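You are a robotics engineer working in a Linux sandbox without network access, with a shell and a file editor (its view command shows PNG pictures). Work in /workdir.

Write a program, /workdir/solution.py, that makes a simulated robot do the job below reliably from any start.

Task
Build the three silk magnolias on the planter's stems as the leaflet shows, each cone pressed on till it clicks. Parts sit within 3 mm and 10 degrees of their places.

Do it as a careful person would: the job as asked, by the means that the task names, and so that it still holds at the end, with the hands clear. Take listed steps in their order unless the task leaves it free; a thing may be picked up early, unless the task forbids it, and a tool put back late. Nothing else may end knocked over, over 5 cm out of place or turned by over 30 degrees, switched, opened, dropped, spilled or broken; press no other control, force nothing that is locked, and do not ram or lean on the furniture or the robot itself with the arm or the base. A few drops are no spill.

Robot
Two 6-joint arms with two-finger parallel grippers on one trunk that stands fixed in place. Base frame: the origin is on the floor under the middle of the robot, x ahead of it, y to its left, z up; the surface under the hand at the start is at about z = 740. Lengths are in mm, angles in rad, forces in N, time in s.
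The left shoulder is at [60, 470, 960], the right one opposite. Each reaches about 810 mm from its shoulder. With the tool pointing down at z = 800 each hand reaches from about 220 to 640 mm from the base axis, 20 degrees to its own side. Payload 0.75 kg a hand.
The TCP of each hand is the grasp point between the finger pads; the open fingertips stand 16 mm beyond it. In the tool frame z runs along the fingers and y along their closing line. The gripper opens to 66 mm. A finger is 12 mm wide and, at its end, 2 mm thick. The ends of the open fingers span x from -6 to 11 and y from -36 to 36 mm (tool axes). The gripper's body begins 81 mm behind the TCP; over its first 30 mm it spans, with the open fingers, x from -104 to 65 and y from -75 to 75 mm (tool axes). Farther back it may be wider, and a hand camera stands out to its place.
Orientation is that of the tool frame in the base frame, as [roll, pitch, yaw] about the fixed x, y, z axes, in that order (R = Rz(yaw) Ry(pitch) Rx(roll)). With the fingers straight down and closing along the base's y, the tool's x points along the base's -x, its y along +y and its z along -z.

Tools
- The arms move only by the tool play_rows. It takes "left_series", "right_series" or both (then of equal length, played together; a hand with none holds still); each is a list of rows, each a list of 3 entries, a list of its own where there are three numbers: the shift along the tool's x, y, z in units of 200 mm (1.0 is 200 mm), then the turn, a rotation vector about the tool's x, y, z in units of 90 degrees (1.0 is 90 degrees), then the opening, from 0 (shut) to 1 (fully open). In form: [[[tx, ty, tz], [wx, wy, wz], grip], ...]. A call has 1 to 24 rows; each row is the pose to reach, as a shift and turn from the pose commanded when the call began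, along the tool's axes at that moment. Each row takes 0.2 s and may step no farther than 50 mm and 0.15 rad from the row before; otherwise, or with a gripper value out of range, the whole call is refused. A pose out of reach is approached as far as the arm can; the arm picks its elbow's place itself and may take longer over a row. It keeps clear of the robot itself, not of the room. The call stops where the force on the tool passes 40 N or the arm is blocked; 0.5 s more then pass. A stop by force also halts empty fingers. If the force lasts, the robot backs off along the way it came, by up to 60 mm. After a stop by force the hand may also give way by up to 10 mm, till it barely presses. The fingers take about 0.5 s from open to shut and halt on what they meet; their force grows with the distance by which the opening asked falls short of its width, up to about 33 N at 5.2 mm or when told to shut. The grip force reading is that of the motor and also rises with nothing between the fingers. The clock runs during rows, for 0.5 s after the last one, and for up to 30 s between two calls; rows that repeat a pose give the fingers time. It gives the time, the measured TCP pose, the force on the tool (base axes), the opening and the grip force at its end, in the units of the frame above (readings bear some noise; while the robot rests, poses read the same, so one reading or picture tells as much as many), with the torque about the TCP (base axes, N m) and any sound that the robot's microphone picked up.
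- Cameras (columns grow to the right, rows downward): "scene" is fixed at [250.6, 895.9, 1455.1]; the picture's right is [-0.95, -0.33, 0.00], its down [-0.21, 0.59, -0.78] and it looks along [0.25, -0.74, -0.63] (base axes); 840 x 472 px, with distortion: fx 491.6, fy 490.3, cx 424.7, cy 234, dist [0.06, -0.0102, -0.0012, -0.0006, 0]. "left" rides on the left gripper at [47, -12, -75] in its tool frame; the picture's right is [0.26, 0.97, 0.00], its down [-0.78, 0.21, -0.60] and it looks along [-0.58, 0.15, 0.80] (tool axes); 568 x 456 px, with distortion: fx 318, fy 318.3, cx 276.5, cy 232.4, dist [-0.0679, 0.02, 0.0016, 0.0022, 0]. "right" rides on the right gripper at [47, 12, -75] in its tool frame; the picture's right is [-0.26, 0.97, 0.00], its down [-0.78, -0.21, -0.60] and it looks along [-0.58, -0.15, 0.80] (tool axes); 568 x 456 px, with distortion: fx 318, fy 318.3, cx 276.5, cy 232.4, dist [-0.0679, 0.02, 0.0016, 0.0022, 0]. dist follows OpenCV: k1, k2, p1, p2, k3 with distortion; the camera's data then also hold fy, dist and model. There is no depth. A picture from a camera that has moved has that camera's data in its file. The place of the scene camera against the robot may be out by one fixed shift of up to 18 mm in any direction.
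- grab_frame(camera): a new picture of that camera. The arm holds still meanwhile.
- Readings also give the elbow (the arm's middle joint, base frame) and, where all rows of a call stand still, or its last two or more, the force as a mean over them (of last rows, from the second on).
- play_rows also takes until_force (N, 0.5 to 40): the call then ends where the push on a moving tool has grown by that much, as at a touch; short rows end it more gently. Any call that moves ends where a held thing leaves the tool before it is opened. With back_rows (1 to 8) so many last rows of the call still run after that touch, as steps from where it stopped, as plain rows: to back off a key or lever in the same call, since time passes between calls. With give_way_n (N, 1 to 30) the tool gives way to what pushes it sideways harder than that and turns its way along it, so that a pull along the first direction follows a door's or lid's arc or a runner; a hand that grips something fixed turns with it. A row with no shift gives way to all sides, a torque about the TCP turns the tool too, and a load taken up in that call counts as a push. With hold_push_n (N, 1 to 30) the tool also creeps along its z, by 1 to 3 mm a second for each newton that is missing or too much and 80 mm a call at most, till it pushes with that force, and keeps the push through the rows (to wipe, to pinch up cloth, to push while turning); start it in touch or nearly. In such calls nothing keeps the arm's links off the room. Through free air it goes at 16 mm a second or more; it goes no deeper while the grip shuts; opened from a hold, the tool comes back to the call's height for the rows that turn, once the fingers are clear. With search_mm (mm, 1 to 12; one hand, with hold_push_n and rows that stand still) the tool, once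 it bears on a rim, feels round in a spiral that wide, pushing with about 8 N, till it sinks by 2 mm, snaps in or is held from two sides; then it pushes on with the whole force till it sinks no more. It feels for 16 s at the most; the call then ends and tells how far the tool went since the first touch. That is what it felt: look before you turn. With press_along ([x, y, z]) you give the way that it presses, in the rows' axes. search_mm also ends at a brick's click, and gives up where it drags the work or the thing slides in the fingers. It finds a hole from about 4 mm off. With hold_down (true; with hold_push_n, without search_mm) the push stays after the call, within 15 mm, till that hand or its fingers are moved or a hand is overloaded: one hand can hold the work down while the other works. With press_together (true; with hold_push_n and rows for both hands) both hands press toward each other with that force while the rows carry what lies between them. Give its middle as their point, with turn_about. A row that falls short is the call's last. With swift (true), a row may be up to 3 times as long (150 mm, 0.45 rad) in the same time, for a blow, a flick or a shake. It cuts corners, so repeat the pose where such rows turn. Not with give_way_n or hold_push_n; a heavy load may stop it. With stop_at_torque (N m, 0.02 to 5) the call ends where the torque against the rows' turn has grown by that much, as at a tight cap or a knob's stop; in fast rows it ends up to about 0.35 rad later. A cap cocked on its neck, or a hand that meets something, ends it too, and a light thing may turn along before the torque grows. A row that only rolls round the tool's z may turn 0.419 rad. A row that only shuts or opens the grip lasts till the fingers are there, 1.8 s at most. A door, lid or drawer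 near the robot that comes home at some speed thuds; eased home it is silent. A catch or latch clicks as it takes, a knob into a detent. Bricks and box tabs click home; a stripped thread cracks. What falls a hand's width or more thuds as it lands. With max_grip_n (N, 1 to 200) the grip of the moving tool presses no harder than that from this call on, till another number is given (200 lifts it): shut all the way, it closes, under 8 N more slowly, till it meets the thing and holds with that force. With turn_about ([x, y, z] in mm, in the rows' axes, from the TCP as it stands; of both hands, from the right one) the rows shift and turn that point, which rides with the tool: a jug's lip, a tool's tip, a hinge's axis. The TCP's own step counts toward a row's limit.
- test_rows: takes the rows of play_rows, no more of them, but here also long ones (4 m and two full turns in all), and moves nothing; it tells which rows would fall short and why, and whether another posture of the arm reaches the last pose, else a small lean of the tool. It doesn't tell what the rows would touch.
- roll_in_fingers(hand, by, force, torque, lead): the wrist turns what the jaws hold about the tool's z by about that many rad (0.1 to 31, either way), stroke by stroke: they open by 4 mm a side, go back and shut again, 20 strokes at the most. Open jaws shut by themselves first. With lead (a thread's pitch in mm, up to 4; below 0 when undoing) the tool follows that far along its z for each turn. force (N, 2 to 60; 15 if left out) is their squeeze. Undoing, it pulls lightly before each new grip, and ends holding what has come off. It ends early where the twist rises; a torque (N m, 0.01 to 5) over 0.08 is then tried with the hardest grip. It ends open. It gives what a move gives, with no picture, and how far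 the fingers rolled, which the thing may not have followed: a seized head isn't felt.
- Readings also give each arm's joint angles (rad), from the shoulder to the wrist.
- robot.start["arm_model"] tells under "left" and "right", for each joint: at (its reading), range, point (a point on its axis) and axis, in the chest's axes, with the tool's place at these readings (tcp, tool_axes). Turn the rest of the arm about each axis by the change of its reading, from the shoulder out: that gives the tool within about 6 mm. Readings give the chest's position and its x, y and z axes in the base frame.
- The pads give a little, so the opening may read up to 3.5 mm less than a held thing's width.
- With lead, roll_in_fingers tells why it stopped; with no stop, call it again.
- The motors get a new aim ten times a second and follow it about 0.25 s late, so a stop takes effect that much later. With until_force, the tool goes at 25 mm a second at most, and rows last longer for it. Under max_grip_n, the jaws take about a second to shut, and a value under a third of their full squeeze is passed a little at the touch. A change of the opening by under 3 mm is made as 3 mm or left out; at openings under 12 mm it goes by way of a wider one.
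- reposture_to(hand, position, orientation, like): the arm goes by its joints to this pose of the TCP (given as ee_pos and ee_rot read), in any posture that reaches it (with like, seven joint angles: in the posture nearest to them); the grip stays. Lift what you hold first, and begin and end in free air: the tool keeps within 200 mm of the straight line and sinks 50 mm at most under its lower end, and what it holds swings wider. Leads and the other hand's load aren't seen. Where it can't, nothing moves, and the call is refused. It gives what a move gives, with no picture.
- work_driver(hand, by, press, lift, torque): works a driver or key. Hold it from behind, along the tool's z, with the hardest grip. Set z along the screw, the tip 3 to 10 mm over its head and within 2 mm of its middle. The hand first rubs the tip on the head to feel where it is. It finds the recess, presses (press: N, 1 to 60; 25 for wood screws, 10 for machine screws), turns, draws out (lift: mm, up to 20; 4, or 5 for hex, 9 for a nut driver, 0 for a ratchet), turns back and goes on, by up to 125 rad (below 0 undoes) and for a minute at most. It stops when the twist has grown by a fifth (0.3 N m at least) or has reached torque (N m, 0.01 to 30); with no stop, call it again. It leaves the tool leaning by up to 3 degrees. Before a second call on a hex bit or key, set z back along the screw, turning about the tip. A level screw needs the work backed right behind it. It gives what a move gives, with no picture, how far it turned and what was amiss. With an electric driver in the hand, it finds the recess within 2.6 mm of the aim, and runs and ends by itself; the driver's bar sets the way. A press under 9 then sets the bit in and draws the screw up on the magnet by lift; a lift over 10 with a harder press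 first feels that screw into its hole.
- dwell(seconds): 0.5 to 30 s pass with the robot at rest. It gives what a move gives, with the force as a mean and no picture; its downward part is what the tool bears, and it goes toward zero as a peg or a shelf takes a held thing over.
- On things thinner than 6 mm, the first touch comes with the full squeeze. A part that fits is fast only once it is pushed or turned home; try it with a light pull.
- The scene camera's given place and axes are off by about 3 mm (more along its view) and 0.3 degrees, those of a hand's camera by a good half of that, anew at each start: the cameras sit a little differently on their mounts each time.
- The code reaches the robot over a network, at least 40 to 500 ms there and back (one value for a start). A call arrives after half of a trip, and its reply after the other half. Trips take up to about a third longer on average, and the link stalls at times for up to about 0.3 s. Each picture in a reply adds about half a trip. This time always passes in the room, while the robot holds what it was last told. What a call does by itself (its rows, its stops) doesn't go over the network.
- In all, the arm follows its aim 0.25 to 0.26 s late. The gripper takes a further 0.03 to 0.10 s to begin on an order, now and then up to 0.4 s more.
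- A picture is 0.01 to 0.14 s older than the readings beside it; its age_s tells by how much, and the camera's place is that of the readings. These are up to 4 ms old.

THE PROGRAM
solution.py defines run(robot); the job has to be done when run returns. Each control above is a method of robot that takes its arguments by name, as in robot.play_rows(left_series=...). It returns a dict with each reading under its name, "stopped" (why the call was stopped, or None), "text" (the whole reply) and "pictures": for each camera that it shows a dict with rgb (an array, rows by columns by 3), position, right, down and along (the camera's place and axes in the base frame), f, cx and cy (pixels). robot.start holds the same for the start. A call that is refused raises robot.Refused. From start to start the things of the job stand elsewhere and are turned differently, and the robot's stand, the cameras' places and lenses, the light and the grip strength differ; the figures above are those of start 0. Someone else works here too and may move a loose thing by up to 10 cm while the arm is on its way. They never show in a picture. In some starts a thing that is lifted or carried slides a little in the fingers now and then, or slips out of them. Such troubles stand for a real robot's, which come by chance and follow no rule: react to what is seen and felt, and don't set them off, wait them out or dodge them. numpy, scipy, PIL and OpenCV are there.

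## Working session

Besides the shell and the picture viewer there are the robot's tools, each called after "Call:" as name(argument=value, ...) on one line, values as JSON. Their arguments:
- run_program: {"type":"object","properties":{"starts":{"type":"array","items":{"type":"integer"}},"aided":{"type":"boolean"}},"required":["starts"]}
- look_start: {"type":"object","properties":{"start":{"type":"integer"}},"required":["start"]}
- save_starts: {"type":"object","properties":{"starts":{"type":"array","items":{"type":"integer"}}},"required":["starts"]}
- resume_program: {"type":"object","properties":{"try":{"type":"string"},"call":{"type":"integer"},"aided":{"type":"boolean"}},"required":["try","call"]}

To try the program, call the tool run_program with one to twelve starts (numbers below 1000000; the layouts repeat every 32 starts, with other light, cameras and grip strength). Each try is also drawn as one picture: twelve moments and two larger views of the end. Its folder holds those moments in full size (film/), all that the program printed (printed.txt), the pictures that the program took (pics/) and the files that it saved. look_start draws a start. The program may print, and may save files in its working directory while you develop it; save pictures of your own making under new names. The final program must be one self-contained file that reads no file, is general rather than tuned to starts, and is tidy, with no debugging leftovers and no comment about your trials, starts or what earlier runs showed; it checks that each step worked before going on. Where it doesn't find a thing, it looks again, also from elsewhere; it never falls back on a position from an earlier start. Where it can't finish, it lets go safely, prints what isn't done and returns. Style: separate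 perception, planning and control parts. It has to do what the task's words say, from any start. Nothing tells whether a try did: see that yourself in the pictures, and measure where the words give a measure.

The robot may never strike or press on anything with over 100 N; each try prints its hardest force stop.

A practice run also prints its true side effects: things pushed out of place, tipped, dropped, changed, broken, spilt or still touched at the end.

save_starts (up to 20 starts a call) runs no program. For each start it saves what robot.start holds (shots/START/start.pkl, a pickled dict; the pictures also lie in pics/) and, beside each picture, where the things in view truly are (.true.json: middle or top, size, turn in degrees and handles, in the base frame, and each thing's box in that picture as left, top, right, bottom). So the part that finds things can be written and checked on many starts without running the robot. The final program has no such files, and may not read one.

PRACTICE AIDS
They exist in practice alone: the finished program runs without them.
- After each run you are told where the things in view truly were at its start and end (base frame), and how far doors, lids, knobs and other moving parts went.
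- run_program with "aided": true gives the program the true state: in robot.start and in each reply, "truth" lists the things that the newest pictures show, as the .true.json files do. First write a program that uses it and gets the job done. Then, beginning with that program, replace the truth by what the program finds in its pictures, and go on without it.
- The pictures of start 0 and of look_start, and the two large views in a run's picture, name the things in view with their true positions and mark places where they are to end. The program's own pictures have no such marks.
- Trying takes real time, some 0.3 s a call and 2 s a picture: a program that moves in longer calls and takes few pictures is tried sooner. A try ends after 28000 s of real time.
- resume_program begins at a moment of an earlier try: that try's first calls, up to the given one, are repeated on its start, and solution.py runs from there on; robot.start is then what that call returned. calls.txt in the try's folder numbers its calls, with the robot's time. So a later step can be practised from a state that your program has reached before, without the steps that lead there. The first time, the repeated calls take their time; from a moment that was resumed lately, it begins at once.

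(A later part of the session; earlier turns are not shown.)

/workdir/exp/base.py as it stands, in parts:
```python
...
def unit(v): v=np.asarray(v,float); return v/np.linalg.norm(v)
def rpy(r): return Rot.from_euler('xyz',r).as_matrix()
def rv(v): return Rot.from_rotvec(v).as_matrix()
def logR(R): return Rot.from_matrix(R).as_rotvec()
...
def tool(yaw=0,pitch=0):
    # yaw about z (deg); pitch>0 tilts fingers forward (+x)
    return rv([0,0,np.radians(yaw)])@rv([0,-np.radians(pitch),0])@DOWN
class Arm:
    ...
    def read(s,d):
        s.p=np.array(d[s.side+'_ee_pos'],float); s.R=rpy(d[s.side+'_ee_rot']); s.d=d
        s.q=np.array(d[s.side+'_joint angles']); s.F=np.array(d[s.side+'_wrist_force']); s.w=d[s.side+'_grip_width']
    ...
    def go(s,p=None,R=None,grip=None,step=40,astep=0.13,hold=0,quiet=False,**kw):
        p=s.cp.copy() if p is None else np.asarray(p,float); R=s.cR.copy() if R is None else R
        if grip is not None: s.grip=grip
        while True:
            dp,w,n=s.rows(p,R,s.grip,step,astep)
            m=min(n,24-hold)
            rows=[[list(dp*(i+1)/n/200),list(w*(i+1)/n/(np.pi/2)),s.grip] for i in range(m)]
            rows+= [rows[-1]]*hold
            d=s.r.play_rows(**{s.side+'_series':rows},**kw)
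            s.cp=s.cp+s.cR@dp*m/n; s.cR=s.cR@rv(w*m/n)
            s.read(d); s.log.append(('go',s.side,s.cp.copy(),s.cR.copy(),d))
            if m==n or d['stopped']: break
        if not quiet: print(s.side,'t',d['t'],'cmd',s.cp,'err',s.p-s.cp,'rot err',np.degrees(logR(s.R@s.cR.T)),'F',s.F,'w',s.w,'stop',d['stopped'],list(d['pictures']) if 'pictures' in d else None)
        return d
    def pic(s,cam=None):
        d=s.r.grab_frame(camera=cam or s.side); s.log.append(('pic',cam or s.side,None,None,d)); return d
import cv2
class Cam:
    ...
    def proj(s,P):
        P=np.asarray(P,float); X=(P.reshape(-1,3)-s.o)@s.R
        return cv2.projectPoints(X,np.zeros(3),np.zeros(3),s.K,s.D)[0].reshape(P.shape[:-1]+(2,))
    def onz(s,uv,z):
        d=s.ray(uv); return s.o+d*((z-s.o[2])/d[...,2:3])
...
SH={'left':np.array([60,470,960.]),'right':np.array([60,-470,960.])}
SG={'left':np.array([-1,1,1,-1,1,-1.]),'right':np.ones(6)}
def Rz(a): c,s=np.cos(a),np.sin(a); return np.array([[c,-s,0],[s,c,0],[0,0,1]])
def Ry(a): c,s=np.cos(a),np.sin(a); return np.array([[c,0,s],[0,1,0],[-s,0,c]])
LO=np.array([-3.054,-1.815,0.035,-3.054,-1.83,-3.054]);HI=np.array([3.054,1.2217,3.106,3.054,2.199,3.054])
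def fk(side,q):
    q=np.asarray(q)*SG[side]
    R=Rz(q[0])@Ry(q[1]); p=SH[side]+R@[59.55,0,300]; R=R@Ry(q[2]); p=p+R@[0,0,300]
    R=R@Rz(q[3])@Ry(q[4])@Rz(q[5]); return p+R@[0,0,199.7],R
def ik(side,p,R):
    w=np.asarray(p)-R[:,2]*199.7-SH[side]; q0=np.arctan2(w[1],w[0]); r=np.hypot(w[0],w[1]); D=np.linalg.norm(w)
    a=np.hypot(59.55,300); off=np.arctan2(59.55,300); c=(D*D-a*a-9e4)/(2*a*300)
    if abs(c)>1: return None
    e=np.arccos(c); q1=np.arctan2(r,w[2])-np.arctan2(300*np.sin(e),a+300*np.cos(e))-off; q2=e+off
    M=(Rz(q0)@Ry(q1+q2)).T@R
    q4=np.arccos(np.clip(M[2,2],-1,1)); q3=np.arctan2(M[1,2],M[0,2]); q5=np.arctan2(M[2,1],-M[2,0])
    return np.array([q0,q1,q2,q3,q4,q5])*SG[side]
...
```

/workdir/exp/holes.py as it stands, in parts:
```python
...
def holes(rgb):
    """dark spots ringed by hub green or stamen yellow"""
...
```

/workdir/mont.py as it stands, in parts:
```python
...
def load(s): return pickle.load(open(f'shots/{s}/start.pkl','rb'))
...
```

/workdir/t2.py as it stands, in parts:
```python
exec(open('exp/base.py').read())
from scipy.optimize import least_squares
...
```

View /workdir/v/m.png

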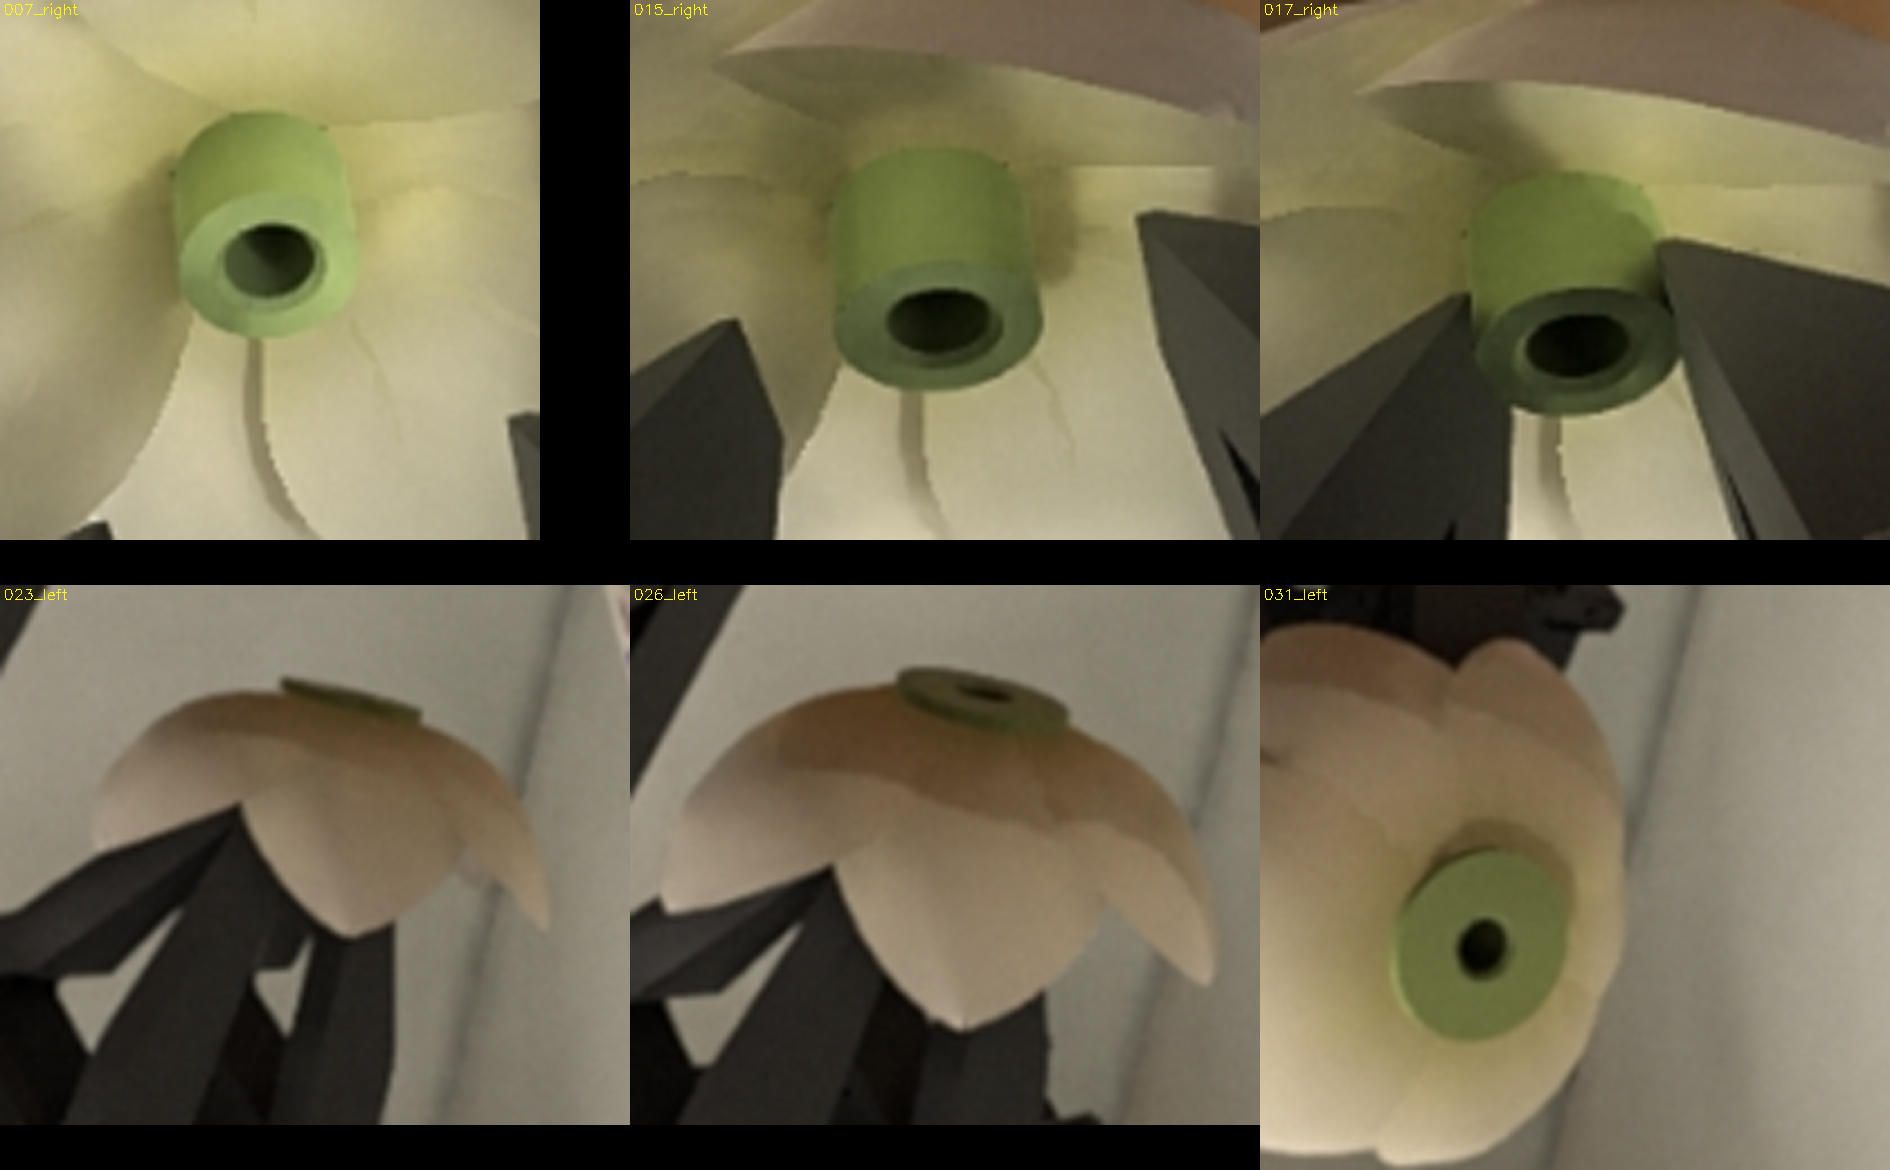

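```bash
cd /workdir; python3 - <<'E'
s=open('exp/base.py').read()
s=s.replace("""            if m==n or d['stopped']: break""","""            if d['stopped']: s.cp=s.p.copy(); s.cR=s.R.copy(); print('STOP',d['stopped'])
            if 'out of reach' in d['text']: raise RuntimeError(d['text'])
            if m==n or d['stopped']: break""")
s=s.replace("    def pic(s,cam=None):","""    def sync(s,p,R):
        d=s.r.reposture_to(hand=s.side,position=[float(x) for x in p],orientation=list(Rot.from_matrix(R).as_euler('xyz')))
        s.read(d); s.cp=np.array(p,float); s.cR=R; s.log.append(('go',s.side,s.cp.copy(),s.cR.copy(),d))
    def pic(s,cam=None):""")
s=s.replace("s.log.append(('pic',cam or s.side,None,None,d))","d['pictures'][cam or s.side]['rgb']=d['pictures'][cam or s.side]['rgb'].copy(); s.log.append(('pic',cam or s.side,None,None,d))")
open('exp/base.py','w').write(s)
E
cat > exp/e6.py <<'E'
def run(robot):
    t0=time.time()
    log=[('start',None,None,None,robot.start)]
    L=Arm(robot,'left',log); A=Arm(robot,'right',log)
    L.sync([300,330,1080],tool(-30,10)); A.sync([330,-150,1050],tool(40,10))
    rng=np.random.default_rng(1)
    # small moves
    for p0,R in [(np.array([520,-80,1010.]),tool(40,35))]:
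        p=p0.copy()
        for i in range(150):
            k=i//50
            if k==0: p=p0+rng.normal(0,4,3)
            elif k==1: p=p+rng.normal(0,1,3)
            else: p=p0+[0,0,20-(i%10)*4]
            A.go(p,R,quiet=True,hold=i%2)
    print(time.time()-t0); log.append(('mark',None,None,None,{}))
    n=0; A.go([330,-150,950],tool(35,0))
    tg=np.array([[304,-230],[468,-36],[520,-227],[414,-219],[300,-99],[400,-2],[686,-156]])
    while n<44:
        c=np.r_[tg[rng.integers(len(tg))],750.]
        az=np.degrees(np.arctan2(c[1]+470,c[0]-60))
        R=tool(az+rng.uniform(-80,80),rng.uniform(-15,45))
        dist=rng.uniform(130,330)
        a=R@unit(np.array([-0.58,-0.15,0.8])-rng.uniform(0.15,0.6)*np.array([-0.78,-0.21,-0.6])); p=c-a*dist-R@[47,12,-75]
        q=ik('right',p,R)
        if q is None or (q<LO+.1).any() or (q>HI-.1).any() or p[2]<830 or p[1]>-60 or q[4]<0.4 or q[2]<0.5 or p[0]>640: continue
        if (p-R[:,2]*100)[1]>-80 or (p+R@[-104,0,-100])[1]>-20: continue
        A.go(p,R,quiet=True,hold=2);A.pic();n+=1
    pickle.dump(log,open('log.pkl','wb')); print(time.time()-t0)
E
cat exp/base.py exp/e6.py > solution.py
```

```text
(no output)
```

Call:
run_program(starts=[27], aided=true)

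```text
start 27: the program crashed; ended at 286 s after 218 calls; force stops 0; side effects: none; picture: runs/009_start27/film.png
truly, at the start (base frame, mm): stem planter middle [458.0, 179.0, 847.0], turned 91.0 degrees; leaf pair middle [567.0, 285.0, 746.0], turned -110.0 degrees; wide petal ring middle [310.0, 497.0, 751.0], turned -86.0 degrees; narrow petal ring middle [304.0, -230.0, 756.0], turned -173.0 degrees; stamen ring middle [468.0, -36.0, 745.0], turned 152.0 degrees; leaf pair middle [520.0, -227.0, 746.0], turned -110.0 degrees; wide petal ring middle [307.0, 329.0, 751.0], turned 48.0 degrees; narrow petal ring middle [414.0, -219.0, 756.0], turned -68.0 degrees; stamen ring middle [322.0, 124.0, 745.0], turned -163.0 degrees; leaf pair middle [686.0, -156.0, 746.0], turned 51.0 degrees; wide petal ring middle [565.0, 480.0, 751.0], turned 14.0 degrees; narrow petal ring middle [300.0, -99.0, 756.0], turned 148.0 degrees; stamen ring middle [400.0, -2.0, 745.0], turned 103.0 degrees; flower cone middle [554.0, 174.0, 748.0], turned 160.0 degrees; flower cone middle [342.0, 175.0, 748.0], turned 13.0 degrees; flower cone middle [290.0, 16.0, 748.0], turned 11.0 degrees
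truly, at the end (base frame, mm): stem planter middle [458.0, 179.0, 847.0], turned 91.0 degrees; leaf pair middle [567.0, 285.0, 746.0], turned -110.0 degrees; wide petal ring middle [310.0, 497.0, 751.0], turned -86.0 degrees; narrow petal ring middle [304.0, -230.0, 756.0], turned -173.0 degrees; stamen ring middle [468.0, -36.0, 745.0], turned 152.0 degrees; leaf pair middle [520.0, -227.0, 746.0], turned -110.0 degrees; wide petal ring middle [307.0, 329.0, 751.0], turned 48.0 degrees; narrow petal ring middle [414.0, -219.0, 756.0], turned -68.0 degrees; stamen ring middle [322.0, 124.0, 745.0], turned -163.0 degrees; leaf pair middle [686.0, -156.0, 746.0], turned 51.0 degrees; wide petal ring middle [565.0, 480.0, 751.0], turned 14.0 degrees; narrow petal ring middle [300.0, -99.0, 756.0], turned 148.0 degrees; stamen ring middle [400.0, -2.0, 745.0], turned 103.0 degrees; flower cone middle [554.0, 174.0, 748.0], turned 160.0 degrees; flower cone middle [342.0, 175.0, 748.0], turned 13.0 degrees; flower cone middle [290.0, 16.0, 748.0], turned 11.0 degrees
166.22980189323425
right t 169.9 cmd [ 330. -150.  950.] err [  1.5   0.9 -14.3] rot err [-1.16  0.8   0.1 ] F [ 8.   9.  -1.8] w 65.9 stop None []
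Traceback (most recent call last):
  File "solution.py", line 109, in run
    A.go(p,R,quiet=True,hold=2);A.pic();n+=1
    ~~~~^^^^^^^^^^^^^^^^^^^^^^^
  File "solution.py", line 35, in go
    if 'out of reach' in d['text']: raise RuntimeError(d['text'])
                                    ^^^^^^^^^^^^^^^^^^^^^^^^^^^^^
RuntimeError: t: 285.9
left_ee_pos: [299.1, 330.6, 1076.0]
left_ee_rot: [3.138, 0.161, 2.618]
left_wrist_force: [-0.6, -0.6, -0.1]
left_ft_torque: [0.0, 0.01, 0.04]
left_grip_width: 65.9
left_finger_force: 0.1
left_joint angles: [0.531, -0.375, 0.0, 1.906, -0.005, 1.452, 0.007]
left_elbow: [13.0, 498.1, 1261.0]
right_ee_pos: [266.6, -198.6, 874.8]
right_ee_rot: [-3.07, 0.669, -2.067]
right_wrist_force: [1.5, -0.6, 0.4]
right_ft_torque: [0.05, 0.14, 0.19]
right_grip_width: 65.9
right_finger_force: 0.0
right_joint angles: [0.899, -0.103, 0.0, 2.564, 1.306, 0.038, -1.443]
right_elbow: [77.9, -447.9, 1265.1]
right hand out of reach, approached as far as the arm can: row 9 (row 9: the arm can't take that pose from this posture; short by 5.0 mm and 0.035 rad)
right joints allow a turn about the tool's z of: [5.411, -1.92]
chest position: [0.1, 0.1, 960.2]
chest axes: [[1.0, 0.0, 0.0], [0.0, 1.0, 0.0], [0.0, 0.0, 1.0]]
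```

```bash
cd /workdir; ls -la --time-style=full-iso runs/009_start27 | head; python3 - <<'E'
s=open('exp/base.py').read()
s=s.replace("    def sync(s,p,R):","""    def goq(s,p,R,grip=None,hold=0,step=40,astep=0.12,**kw):
        if grip is not None: s.grip=grip
        qa=ik(s.side,s.cp,s.cR); qb=ik(s.side,p,R); n=1
        while True:
            P=[fk(s.side,qa+(qb-qa)*i/n) for i in range(n+1)]
            if all(np.linalg.norm(a[0]-b[0])<step and np.linalg.norm(logR(a[1].T@b[1]))<astep for a,b in zip(P,P[1:])): break
            n+=1
        P=P[1:]+[P[-1]]*hold
        while P:
            C,P=P[:24],P[24:]
            rows=[[list(s.cR.T@(a-s.cp)/200),list(logR(s.cR.T@b)/(np.pi/2)),s.grip] for a,b in C]
            d=s.r.play_rows(**{s.side+'_series':rows},**kw); s.cp,s.cR=C[-1]; s.read(d); s.log.append(('go',s.side,s.cp.copy(),s.cR.copy(),d))
            if d['stopped']: s.cp=s.p.copy(); s.cR=s.R.copy(); print('STOP',d['stopped']); break
            if 'out of reach' in d['text']: raise RuntimeError(d['text'])
        return d
    def sync(s,p,R):""")
s+='''
def run(robot):
    log=[('start',None,None,None,robot.start)]
    try: main(robot,log)
    finally: pickle.dump(log,open('log.pkl','wb'))
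'''
open('exp/base.py','w').write(s)
s=open('exp/e6.py').read()
s=s.replace("def run(robot):","def main(robot,log):").replace("    log=[('start',None,None,None,robot.start)]\n","").replace("A.go(p,R,quiet=True,hold=2)","A.goq(p,R,hold=2)").replace("pickle.dump(log,open('log.pkl','wb')); ","")
open('exp/e6.py','w').write(s)
E
cat exp/base.py exp/e6.py > solution.py
```

```text
total 1268
drwxr-xr-x 4 agent agent    4096 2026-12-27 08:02:07.610062683 +0000 .
drwxr-xr-x 9 agent agent    4096 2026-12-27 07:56:48.426077017 +0000 ..
-rw-r--r-- 1 agent agent    4630 1970-01-01 00:00:00.000000000 +0000 calls.txt
drwxr-xr-x 2 agent agent    4096 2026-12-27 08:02:07.590062684 +0000 film
-rw-r--r-- 1 agent agent 1259966 1970-01-01 00:00:00.000000000 +0000 film.png
drwxr-xr-x 2 agent agent    4096 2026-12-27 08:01:50.585055868 +0000 pics
-rw-r--r-- 1 agent agent    1611 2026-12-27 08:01:53.370063323 +0000 printed.txt
-rw-r--r-- 1 agent agent    6272 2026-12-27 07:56:48.433003203 +0000 solution.py
```

Call:
run_program(starts=[27], aided=true)

```text
start 27: the program crashed; ended at 303 s after 222 calls; force stops 0; side effects: none; picture: runs/010_start27/film.png
truly, at the start (base frame, mm): stem planter middle [458.0, 179.0, 847.0], turned 91.0 degrees; leaf pair middle [567.0, 285.0, 746.0], turned -110.0 degrees; wide petal ring middle [310.0, 497.0, 751.0], turned -86.0 degrees; narrow petal ring middle [304.0, -230.0, 756.0], turned -173.0 degrees; stamen ring middle [468.0, -36.0, 745.0], turned 152.0 degrees; leaf pair middle [520.0, -227.0, 746.0], turned -110.0 degrees; wide petal ring middle [307.0, 329.0, 751.0], turned 48.0 degrees; narrow petal ring middle [414.0, -219.0, 756.0], turned -68.0 degrees; stamen ring middle [322.0, 124.0, 745.0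], turned -163.0 degrees; leaf pair middle [686.0, -156.0, 746.0], turned 51.0 degrees; wide petal ring middle [565.0, 480.0, 751.0], turned 14.0 degrees; narrow petal ring middle [300.0, -99.0, 756.0], turned 148.0 degrees; stamen ring middle [400.0, -2.0, 745.0], turned 103.0 degrees; flower cone middle [554.0, 174.0, 748.0], turned 160.0 degrees; flower cone middle [342.0, 175.0, 748.0], turned 13.0 degrees; flower cone middle [290.0, 16.0, 748.0], turned 11.0 degrees
truly, at the end (base frame, mm): stem planter middle [458.0, 179.0, 847.0], turned 91.0 degrees; leaf pair middle [567.0, 285.0, 746.0], turned -110.0 degrees; wide petal ring middle [310.0, 497.0, 751.0], turned -86.0 degrees; narrow petal ring middle [304.0, -230.0, 756.0], turned -173.0 degrees; stamen ring middle [468.0, -36.0, 745.0], turned 152.0 degrees; leaf pair middle [520.0, -227.0, 746.0], turned -110.0 degrees; wide petal ring middle [307.0, 329.0, 751.0], turned 48.0 degrees; narrow petal ring middle [414.0, -219.0, 756.0], turned -68.0 degrees; stamen ring middle [322.0, 124.0, 745.0], turned -163.0 degrees; leaf pair middle [686.0, -156.0, 746.0], turned 51.0 degrees; wide petal ring middle [565.0, 480.0, 751.0], turned 14.0 degrees; narrow petal ring middle [300.0, -99.0, 756.0], turned 148.0 degrees; stamen ring middle [400.0, -2.0, 745.0], turned 103.0 degrees; flower cone middle [554.0, 174.0, 748.0], turned 160.0 degrees; flower cone middle [342.0, 175.0, 748.0], turned 13.0 degrees; flower cone middle [290.0, 16.0, 748.0], turned 11.0 degrees
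175.4728765487671
right t 169.9 cmd [ 330. -150.  950.] err [  1.2   0.9 -14.1] rot err [-0.96  0.51  0.22] F [ 7.7  8.8 -1.9] w 65.9 stop None []
Traceback (most recent call last):
  File "solution.py", line 100, in run
    try: main(robot,log)
         ~~~~^^^^^^^^^^^
  File "solution.py", line 128, in main
    A.goq(p,R,hold=2);A.pic();n+=1
    ~~~~~^^^^^^^^^^^^
  File "solution.py", line 52, in goq
    if 'out of reach' in d['text']: raise RuntimeError(d['text'])
                                    ^^^^^^^^^^^^^^^^^^^^^^^^^^^^^
RuntimeError: t: 303.0
left_ee_pos: [299.1, 330.6, 1076.0]
left_ee_rot: [3.138, 0.161, 2.618]
left_wrist_force: [0.1, 0.5, -0.1]
left_ft_torque: [-0.02, -0.02, -0.01]
left_grip_width: 65.9
left_finger_force: 0.1
left_joint angles: [0.531, -0.375, 0.0, 1.906, -0.005, 1.452, 0.007]
left_elbow: [13.0, 498.1, 1261.0]
right_ee_pos: [225.5, -136.6, 831.7]
right_ee_rot: [-3.041, 0.756, -2.714]
right_wrist_force: [-0.9, 1.5, 3.0]
right_ft_torque: [-0.11, -0.17, -0.21]
right_grip_width: 65.9
right_finger_force: 0.0
right_joint angles: [1.459, 0.279, 0.0, 2.309, -1.332, 0.714, 2.203]
right_elbow: [76.2, -331.2, 1232.0]
right hand out of reach, approached as far as the arm can: row 8 (row 8: the arm would meet the robot's body; short by 14.0 mm and 0.07 rad)
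right joints allow a turn about the tool's z of: [0.349, 0.0]
chest position: [0.1, 0.1, 960.2]
chest axes: [[1.0, 0.0, 0.0], [0.0, 1.0, 0.0], [0.0, 0.0, 1.0]]
```

```bash
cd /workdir
cat > t3.py <<'E'
exec(open('exp/base.py').read())
L=pickle.load(open('runs/010_start27/log.pkl','rb'))
G=[]
for e in L:
    if e[0]=='mark': break
    if e[0]=='go' and e[1]=='right': G.append(e)
G=G[1:]
qc=np.array([ik('right',e[2],e[3]) for e in G]); q=np.array([ik('right',e[4]['right_ee_pos'],rpy(e[4]['right_ee_rot'])) for e in G])
pc=np.array([e[2] for e in G]); p=np.array([e[4]['right_ee_pos'] for e in G])
Rr=Rz(np.radians(40))
import matplotlib; matplotlib.use('Agg'); import matplotlib.pyplot as plt
f,ax=plt.subplots(9,1,figsize=(16,16))
for j in range(6): ax[j].plot((qc[:,j]-qc[:,j].mean())*1000,'.-'); ax[j].plot((q[:,j]-qc[:,j].mean())*1000,'.-'); ax[j].set_ylabel('q%d'%j)
for j in range(3): ax[6+j].plot(((pc-pc.mean(0))@Rr)[:,j],'.-'); ax[6+j].plot(((p-pc.mean(0))@Rr)[:,j],'.-')
plt.tight_layout(); plt.savefig('v/a.png',dpi=90)
E
python3 t3.py
```

```text
Traceback (most recent call last):
  File "/workdir/t3.py", line 11, in <module>
    import matplotlib; matplotlib.use('Agg'); import matplotlib.pyplot as plt
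    ^^^^^^^^^^^^^^^^^
ModuleNotFoundError: No module named 'matplotlib'
```

```bash
cd /workdir; cat > plot.py <<'E'
import cv2,numpy as np
def plot(panels,out='v/a.png',W=1500,H=150):
    ims=[]
    for name,series in panels:
        im=np.full((H,W,3),255,np.uint8); lo=min(np.min(s) for s in series); hi=max(np.max(s) for s in series)+1e-9
        for s,c in zip(series,[(255,0,0),(0,0,255),(0,150,0),(0,0,0)]):
            P=np.c_[np.arange(len(s))*(W-10)/max(len(s)-1,1)+5,H-5-(np.array(s)-lo)/(hi-lo)*(H-10)].astype(np.int32)
            cv2.polylines(im,[P],False,c,1,cv2.LINE_AA)
            for p in P: cv2.circle(im,tuple(int(a) for a in p),2,c,-1)
        cv2.putText(im,'%s [%.1f %.1f]'%(name,lo,hi),(5,12),0,0.45,(0,0,0)); im[-1]=0; ims.append(im)
    cv2.imwrite(out,np.vstack(ims))
E
python3 - <<'E'
s=open('/workdir/t3.py').read()
s=s[:s.index('import matplotlib')]+'''
from plot import plot
P=[('q%d'%j,[(qc[:,j]-qc[:,j].mean())*1000,(q[:,j]-qc[:,j].mean())*1000]) for j in range(6)]
P+=[('xyz'[j],[((pc-pc.mean(0))@Rr)[:,j],((p-pc.mean(0))@Rr)[:,j]]) for j in range(3)]
plot(P,H=130)
'''
open('/workdir/t3.py','w').write(s)
E
python3 t3.py
```

```text
(no output)
```

View /workdir/v/a.png

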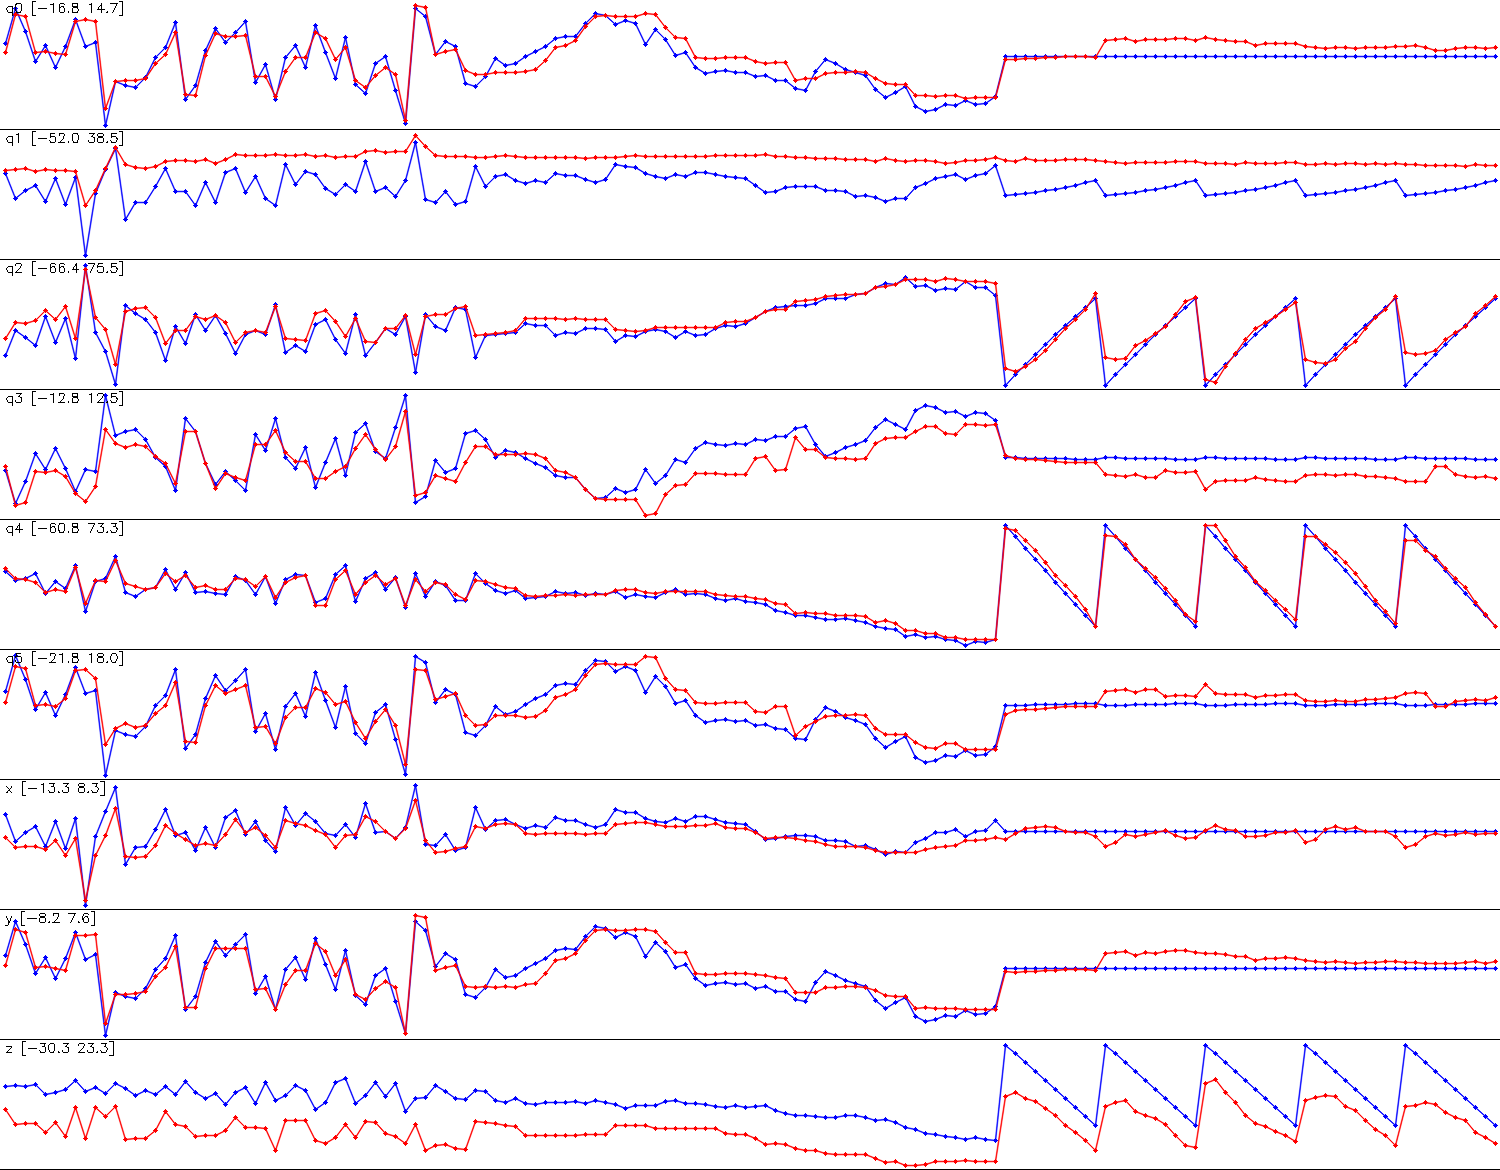

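```bash
cd /workdir; cat > t3.py <<'E'
exec(open('exp/base.py').read())
L=pickle.load(open('runs/010_start27/log.pkl','rb'))
G=[e for e in L if e[0]=='go' and e[1]=='right']
qc=np.array([ik('right',e[2],e[3]) for e in G]); q=np.array([ik('right',e[4]['right_ee_pos'],rpy(e[4]['right_ee_rot'])) for e in G])
dq=np.diff(q,axis=0)*1000; dc=np.diff(qc,axis=0)*1000; e=(qc-q)[1:]*1000
small=np.arange(len(dq))<150
for j in range(6):
    for nm,sel in (('small',small&(abs(dq[:,j])<10)),('mid',small&(abs(dq[:,j])>=10)),('big',~small)):
        s=''
        for sg in (1,-1):
            m=sel&(dq[:,j]*sg>2)
            if m.any(): s+='  %s n=%2d e=%6.1f sd %.1f'%('+' if sg>0 else '-',m.sum(),e[m,j].mean(),e[m,j].std())
        print(j,nm.ljust(5),s)
    m=small&(abs(dq[:,j])<1); print('   stuck e range',np.percentile(e[m,j],[0,5,50,95,100]))
E
python3 t3.py
cat >> exp/holes.py <<'E'
def sample(img,uv):
    return ndi.map_coordinates(img,[uv[...,1],uv[...,0]],order=1,mode='nearest')
def fit_circle(cam,G,X,r,n=32):
    X=np.array(X,float); a=np.arange(n)*2*np.pi/n; U=np.c_[np.cos(a),np.sin(a),np.zeros(n)]
    for it in range(3):
        px=np.linalg.norm(cam.proj(X+U*r)-cam.proj(X),axis=1)/r   # px per mm along each spoke
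        span=np.maximum(0.35*r,1.3/px).clip(0,0.9*r)
        t=np.linspace(-1,1,21); rad=r+span[:,None]*t
        v=sample(G,cam.proj(X+U[:,None]*rad[...,None]))
        g=np.gradient(v,axis=1).clip(0); w=np.clip(g-0.5*g.max(1,keepdims=True),0,None)
        rr=(w*rad).sum(1)/(w.sum(1)+1e-9); W=px*np.minimum(1,g.sum(1)/(np.median(g.sum(1))+1e-9))
        A=np.c_[U[:,:2],np.ones(n),np.cos(2*a),np.sin(2*a)]; k=np.ones(n)
        for _ in range(3):
            s=np.linalg.lstsq(A*(W*k)[:,None],rr*W*k,rcond=None)[0]; e=(A@s-rr)*px; k=1/np.sqrt(1+(e/0.3)**2)
        X[:2]+=s[:2]
    return X,s[2],np.median(abs(e))
E
cat > t.py <<'E'
exec(open('exp/base.py').read());exec(open('exp/holes.py').read())
import sys
obs=[];cams=[];crops=[]
for run in ('007','010'):
  L=pickle.load(open(f'runs/{run}_start27/log.pkl','rb'))
  T={}
  for e in L:
    for t in e[4].get('truth',[]): T[(t['name'],tuple(t['centre']))]=t
  if run=='007':
    pts=[(('stamen' if n.startswith('stam') else 'hub'),np.array([c[0],c[1],750 if n.startswith('stam') else 752.]),n) for (n,c) in T if n.split()[0] in('stamen','leaf','narrow') and c[1]<150]
    st=L[0][4]; c0=Cam(st['pictures']['right']); R0=rpy(st['right_ee_rot']); mo=R0.T@(c0.o-st['right_ee_pos']); mR=R0.T@c0.R; print(mo,mR.T)
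  OFF=np.array([14.0,-12,5.9,-49.6,8.9,63])/1000
  X=np.array([p[1] for p in pts])
  for e in L:
    if not(e[0]=='pic' and e[1]=='right'): continue
    c=Cam(e[4]['pictures']['right']); R=c.R@mR.T; p=c.o-R@mo; q=ik('right',p,R)
    p2,R2=fk('right',q+OFF); c.o=p2+R2@mo; c.R=R2@mR
    G=cv2.GaussianBlur(np.sqrt(c.rgb[...,1].astype(np.float32)+5),(0,0),0.5)
    U=c.proj(X); front=(X-c.o)@c.R[:,2]>50; best={}
    for k,u,rr,col in holes(c.rgb):
        dd=np.linalg.norm(U-u,axis=1)+1e3*~front+1e3*np.array([p[0]!=k for p in pts]); j=dd.argmin()
        if dd[j]<14 and (j not in best or rr>best[j][1]): best[j]=(u,rr)
    for j,(u,rr) in best.items():
        Y,r,er=fit_circle(c,G,c.onz(u,X[j,2]),3.3)
        d=Y-c.o; obs.append((len(cams),j,c.proj(Y),r,er,np.linalg.norm(d),-d[2]/np.linalg.norm(d),u))
    cams.append((q,c.K,c.D))
pickle.dump((obs,pts,cams,mo,mR),open('obs.pkl','wb')); print(len(obs),len(cams))
for j,p in enumerate(pts):
    o=[x for x in obs if x[1]==j]
    if o: print(p[2],len(o),'r',np.median([x[3] for x in o if x[5]<260] or [0]),'err',np.median([x[4] for x in o]),'shift',np.median([np.linalg.norm(x[2]-x[7]) for x in o]))
E
python3 t.py
cat > t2.py <<'E'
exec(open('exp/base.py').read())
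from scipy.optimize import least_squares
obs,pts,P,mo,mR=pickle.load(open('obs.pkl','rb'))
obs=[o for o in obs if o[4]<0.25 and 2.6<o[3]<4.5 and o[6]>0.35 and o[5]<420]; print(len(obs))
side='right'; Q=np.array([p[0] for p in P])
def frames(q):
    q=q*SG[side]; out=[]; R=Rz(q[0]); p=SH[side].copy(); out.append((p,R[:,2])); R=R@Ry(q[1]); out.append((p,R[:,1])); p=p+R@[59.55,0,300]; R=R@Ry(q[2]); out.append((p,R[:,1]))
    p=p+R@[0,0,300]; R=R@Rz(q[3]); out.append((p,R[:,2])); R=R@Ry(q[4]); out.append((p,R[:,1])); R=R@Rz(q[5]); out.append((p,R[:,2])); return out,p,R
def tau(q):
    f,w,R=frames(q); e=f[2][0]; s=f[1][0]
    ms=[(0.8,(s+e)/2*1,1),(0.75,(e+w)/2,2),(0.8,w+R@[-10,0,90],5)]
    return np.array([sum(np.cross(c-f[j][0],[0,0,-9.81*m])@f[j][1] for m,c,k in ms if j<=k)/1000 for j in range(6)])*SG[side]
TAU=np.array([tau(q) for q in Q])
X0=np.array([p[1] for p in pts]); n=len(pts)
K,D=P[0][1],P[0][2]
I=np.array([o[0] for o in obs]);J=np.array([o[1] for o in obs]);UV=np.array([o[2] for o in obs])
N=48
def res(x,mode,raw=False):
    O=[];RR=[]
    for q,t in zip(Q,TAU):
        dq=x[:6].copy()
        if 'sag' in mode: dq+=x[12:18]*t
        if 'play' in mode: dq+=x[18:24]*np.tanh(t/0.05)
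        if 'gain' in mode: dq+=x[24:30]*(q-np.mean(Q,0))
        if 'ecc' in mode: dq+=x[24:30]*np.sin(q)+x[30:36]*np.cos(q)
        p,R=fk(side,q+dq)
        if 'base' in mode: B=rv([x[36],x[37],0]); p=B@(p-SH[side])+SH[side]; R=B@R
        O.append(p+R@(mo+x[6:9]*1000)); RR.append(R@rv(x[9:12])@mR)
    O=np.array(O);RR=np.array(RR); X=X0+x[N:].reshape(-1,3)*1000
    Y=np.einsum('ni,nij->nj',X[J]-O[I],RR[I]); K2=K.copy()
    if 'lens' in mode: K2[0,0]*=1+x[38];K2[1,1]*=1+x[38];K2[:2,2]+=x[39:41]*318
    r=cv2.projectPoints(Y,np.zeros(3),np.zeros(3),K2,D)[0][:,0]-UV
    if raw: return r
    return np.r_[r.ravel(),x[:N]/0.3,x[6:9]/0.01,x[9:12]/0.015,(x[N:].reshape(-1,3)*1000/[2,2,20]).ravel()]
for mode in ([],['lens'],['base'],['sag'],['gain'],['ecc'],['sag','play'],['sag','gain'],['sag','play','ecc','base','lens']):
    s=least_squares(res,np.zeros(N+3*n),args=(mode,),loss='soft_l1',f_scale=0.3,x_scale=0.01,max_nfev=40)
    r=np.linalg.norm(res(s.x,mode,True),axis=1); x=s.x*1000
    print(mode,'med %.2f p80 %.2f'%(np.median(r),np.percentile(r,80)))
    print('  off',x[:6],'mount',x[6:12],*[nm+str(x[a:b]) for nm,a,b in (('sag',12,18),('play',18,24),('gain',24,30),('cos',30,36),('base',36,38),('lens',38,41)) if abs(x[a:b]).max()>1e-3])
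    print('  z',x[N+2::3])
print([p[2][:4] for p in pts])
E
python3 t2.py
```

```text
0 small   + n=18 e=   1.6 sd 1.8  - n=10 e=  -2.8 sd 1.3
0 mid     + n= 3 e=   0.3 sd 1.0  - n= 6 e=  -0.9 sd 1.9
0 big     + n=17 e=   1.9 sd 10.4  - n=18 e=  -2.4 sd 2.8
   stuck e range [-8.3  -4.7  -2.23  2.67  4.89]
1 small   + n= 4 e=  -8.1 sd 2.0  - n= 4 e= -33.0 sd 5.3
1 mid     + n= 5 e=  -2.5 sd 1.8  - n= 2 e= -39.3 sd 1.9
1 big     + n=20 e=  -7.7 sd 4.4  - n=16 e= -30.0 sd 7.7
   stuck e range [-37.99 -31.45 -19.2   -8.01  -4.81]
2 small   + n=38 e=  -1.6 sd 6.0  - n= 9 e=  -8.5 sd 9.9
2 mid     + n=34 e=  -1.3 sd 5.7  - n=21 e= -21.5 sd 6.9
2 big     + n=18 e=   2.3 sd 8.3  - n=16 e= -16.2 sd 7.8
   stuck e range [-20.23 -17.66  -7.59   0.24   2.91]
3 small   + n=20 e=   3.3 sd 1.3  - n=19 e=   1.5 sd 3.2
3 mid     + n= 3 e=   3.1 sd 3.3  - n= 1 e=  -1.5 sd 0.0
3 big     + n=18 e=   3.9 sd 3.1  - n=17 e=  -5.4 sd 12.2
   stuck e range [-2.06 -1.12  3.36  6.23  7.18]
4 small   + n=11 e=   1.4 sd 4.0  - n=29 e=  -4.5 sd 3.8
4 mid     + n=16 e=   5.4 sd 4.9  - n=46 e=  -4.8 sd 3.4
4 big     + n=19 e=   8.4 sd 5.2  - n=18 e=  -0.7 sd 6.8
   stuck e range [-12.38  -8.76  -2.74   4.01   7.4 ]
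5 small   + n=21 e=   0.4 sd 4.6  - n=21 e=  -3.1 sd 2.1
5 mid     + n= 4 e=   3.3 sd 0.8  - n= 6 e=  -2.5 sd 4.0
5 big     + n=18 e=   8.2 sd 28.4  - n=17 e=  -3.2 sd 5.1
   stuck e range [-7.75 -6.38 -1.78  3.76  5.69]
[ 47.51  12.69 -75.88] [[-0.25  0.97  0.  ]
 [-0.78 -0.2  -0.6 ]
 [-0.58 -0.15  0.8 ]]
231 62
narrow petal ring 30 r 3.497493316083703 err 0.06812289570901804 shift 0.17535735671363617
stamen ring 35 r 2.715128617010716 err 0.0617469667517989 shift 0.156580858613907
leaf pair 29 r 3.573458412694334 err 0.06339719452181819 shift 0.13515997413814534
narrow petal ring 41 r 3.5726251474754407 err 0.061211587424007015 shift 0.16307122030156032
stamen ring 13 r 0.0 err 0.06414507414217308 shift 0.14765466952288137
leaf pair 12 r 0.0 err 0.07302027629769736 shift 0.1182264445980185
narrow petal ring 34 r 3.5494388981901874 err 0.0609877668850953 shift 0.17799209434853933
stamen ring 37 r 3.6013301344958526 err 0.06213171757801292 shift 0.16053326965516532
206
[] med 0.22 p80 0.39
  off [ 14.7   -0.04   1.43 -49.13  10.39  66.51] mount [-0.96 -1.15  1.27 -3.08 -0.74  0.22]
  z [ 0.18  0.57  0.13  0.1   1.43 -5.3   0.72  1.15]
['lens'] med 0.22 p80 0.37
  off [ 14.77  -1.62   1.75 -49.18  10.58  67.27] mount [-0.71 -1.27  1.3  -2.3   0.38  0.24] lens[ 0.71 -1.96 -1.61]
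  z [ 0.54  1.29  0.76  0.61  2.07 -4.25  1.2   1.85]
['base'] med 0.21 p80 0.38
  off [ 12.26   3.22   0.92 -49.11  10.13  66.5 ] mount [-1.1  -1.17  1.11 -3.2  -0.26  0.22] base[11.98 -8.65]
  z [4.44 7.88 5.8  5.17 9.32 5.17 6.24 8.24]
['sag'] med 0.23 p80 0.41
  off [ 13.99   5.72   0.02 -49.08  10.28  66.43] mount [-0.92 -1.11  1.6  -3.1  -0.57  0.22] sag[ -0.    -0.42  -0.51   0.33   1.97 -97.1 ]
  z [-1.03 -0.79 -1.08 -1.18  0.36 -4.58 -0.56 -0.17]
['gain'] med 0.21 p80 0.36
  off [ 13.08   5.59  -6.04 -48.97  10.88  66.42] mount [-0.84 -1.05  1.21 -2.81 -0.62  0.22] gain[-1.84 -0.57  3.28  1.3   1.39 -0.2 ]
  z [-0.94 -0.21 -0.69 -0.93  1.22 -1.55 -0.29  0.31]
['ecc'] med 0.21 p80 0.36
  off [ 11.12  10.27  -7.17 -48.1   10.69  66.17] mount [-0.77 -1.04  1.22 -2.8  -0.83  0.22] gain[ 0.12 -1.65  0.57  1.42  1.05 -0.08] cos[ 2.54 -4.29 -3.92 -0.99 -1.56  0.41]
  z [-1.02 -0.24 -0.82 -1.02  1.2  -1.55 -0.34  0.27]
['sag', 'play'] med 0.23 p80 0.38
  off [ 14.23   2.71   0.07 -49.17  10.1   66.52] mount [-0.92 -1.09  1.5  -3.07 -0.6   0.22] sag[-0.   -0.4  -0.43 -0.05  4.15 -0.93] play[  0.     2.71   0.07  -0.02  -0.39 -19.65]
  z [-0.96 -0.63 -1.   -1.07  0.58 -4.69 -0.47 -0.06]
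['sag', 'gain'] med 0.21 p80 0.36
  off [ 13.07  -0.68  -7.07 -49.11  10.91  66.58] mount [-0.85 -1.05  1.71 -2.82 -0.49  0.22] sag[ -0.     1.33   0.01  -0.63   2.02 -63.63] gain[-1.4  -5.38  5.26 -0.26  2.47 -0.29]
  z [-1.95 -1.44 -1.89 -2.   -0.1  -3.26 -1.34 -0.94]
['sag', 'play', 'ecc', 'base', 'lens'] med 0.19 p80 0.29
  off [ 10.88   2.08  -2.12 -47.94  10.34  67.14] mount [-0.75 -1.23  1.77 -2.34  0.63  0.24] sag[ 0.    0.58  0.47 -1.2   3.39 -1.14] play[ -0.     2.08  -2.12   0.02  -0.38 -23.93] gain[ 1.32 -2.47 -0.03 -2.42  0.02 -0.47] cos[ 1.5  -0.7  -2.64 -1.32 -0.35  0.21] base[ 7.97 -6.41] lens[ 1.45 -1.76 -0.9 ]
  z [1.28 3.72 2.17 1.77 4.91 1.55 2.65 4.02]
['narr', 'stam', 'leaf', 'narr', 'stam', 'leaf', 'narr', 'stam']
```

```bash
cd /workdir
cat > cal27.py <<'E'
exec(open('exp/base.py').read());exec(open('exp/holes.py').read())
OFF=np.array([14.7,-0.04,1.43,-49.13,10.39,66.51])/1000
st=pickle.load(open('shots/27/start.pkl','rb')); c0=Cam(st['pictures']['right']); R0=rpy(st['right_ee_rot']); mo=R0.T@(c0.o-st['right_ee_pos']); mR=R0.T@c0.R
def fix(pic):
    c=Cam(pic); R=c.R@mR.T; p=c.o-R@mo; p2,R2=fk('right',ik('right',p,R)+OFF); c.o=p2+R2@(mo+[-.96,-1.15,1.27]); c.R=R2@rv(np.array([-3.08,-.74,.22])/1000)@mR; c.tp=p2;c.tR=R2; return c
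def cams(run): return [fix(e[4]['pictures']['right']) for e in pickle.load(open(f'runs/{run}_start27/log.pkl','rb')) if e[0]=='pic' and e[1]=='right']
def ortho(c,O,U,V,ur,vr,s):
    u=np.arange(ur[0],ur[1],s);v=np.arange(vr[1],vr[0],-s); P=np.array(O)+u[None,:,None]*np.array(U)+v[:,None,None]*np.array(V)
    m=c.proj(P).astype(np.float32); return cv2.remap(c.rgb,m[...,0],m[...,1],cv2.INTER_CUBIC)
def grid(im,ur,vr,s,step):
    for u in np.arange(np.ceil(ur[0]/step)*step,ur[1],step):
        x=int(round((u-ur[0])/s)); cv2.line(im,(x,0),(x,6),(0,255,255)); cv2.putText(im,'%d'%u,(x-8,16),0,0.33,(0,255,255))
        for v in np.arange(np.ceil(vr[0]/step)*step,vr[1],step): cv2.circle(im,(x,int(round((vr[1]-v)/s))),1,(0,0,255),-1)
    for v in np.arange(np.ceil(vr[0]/step)*step,vr[1],step):
        y=int(round((vr[1]-v)/s)); cv2.putText(im,'%d'%v,(0,y+3),0,0.33,(0,255,255))
    return im
E
cat > t.py <<'E'
exec(open('cal27.py').read())
C=cams('005')[2:]+cams('008')[:3]+cams('007')+cams('010')
a=np.radians(91);U=np.array([np.cos(a),np.sin(a),0])
pts=np.array([[458,179,954],[460,54,930],[456,304,930],[458,179,800]])
sc=[]
for i,c in enumerate(C):
    u=c.proj(pts); ok=((pts-c.o)@c.R[:,2]>50)&(u[:,0]>0)&(u[:,0]<568)&(u[:,1]>0)&(u[:,1]<456)
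    br=[c.rgb[int(p[1]),int(p[0])].max()>60 if o else False for p,o in zip(u,ok)]
    sc.append(sum(br)-np.linalg.norm(c.o-pts[1])/1000)
ims=[grid(ortho(C[i],[458,179,740],U,[0,0,1],(-160,160),(-10,230),0.5),(-160,160),(-10,230),0.5,20) for i in np.argsort(sc)[::-1][:4]]
cv2.imwrite('v/m.png',np.vstack([np.hstack(ims[:2]),np.hstack(ims[2:])])[...,::-1])
E
python3 t.py
```

```text
(no output)
```

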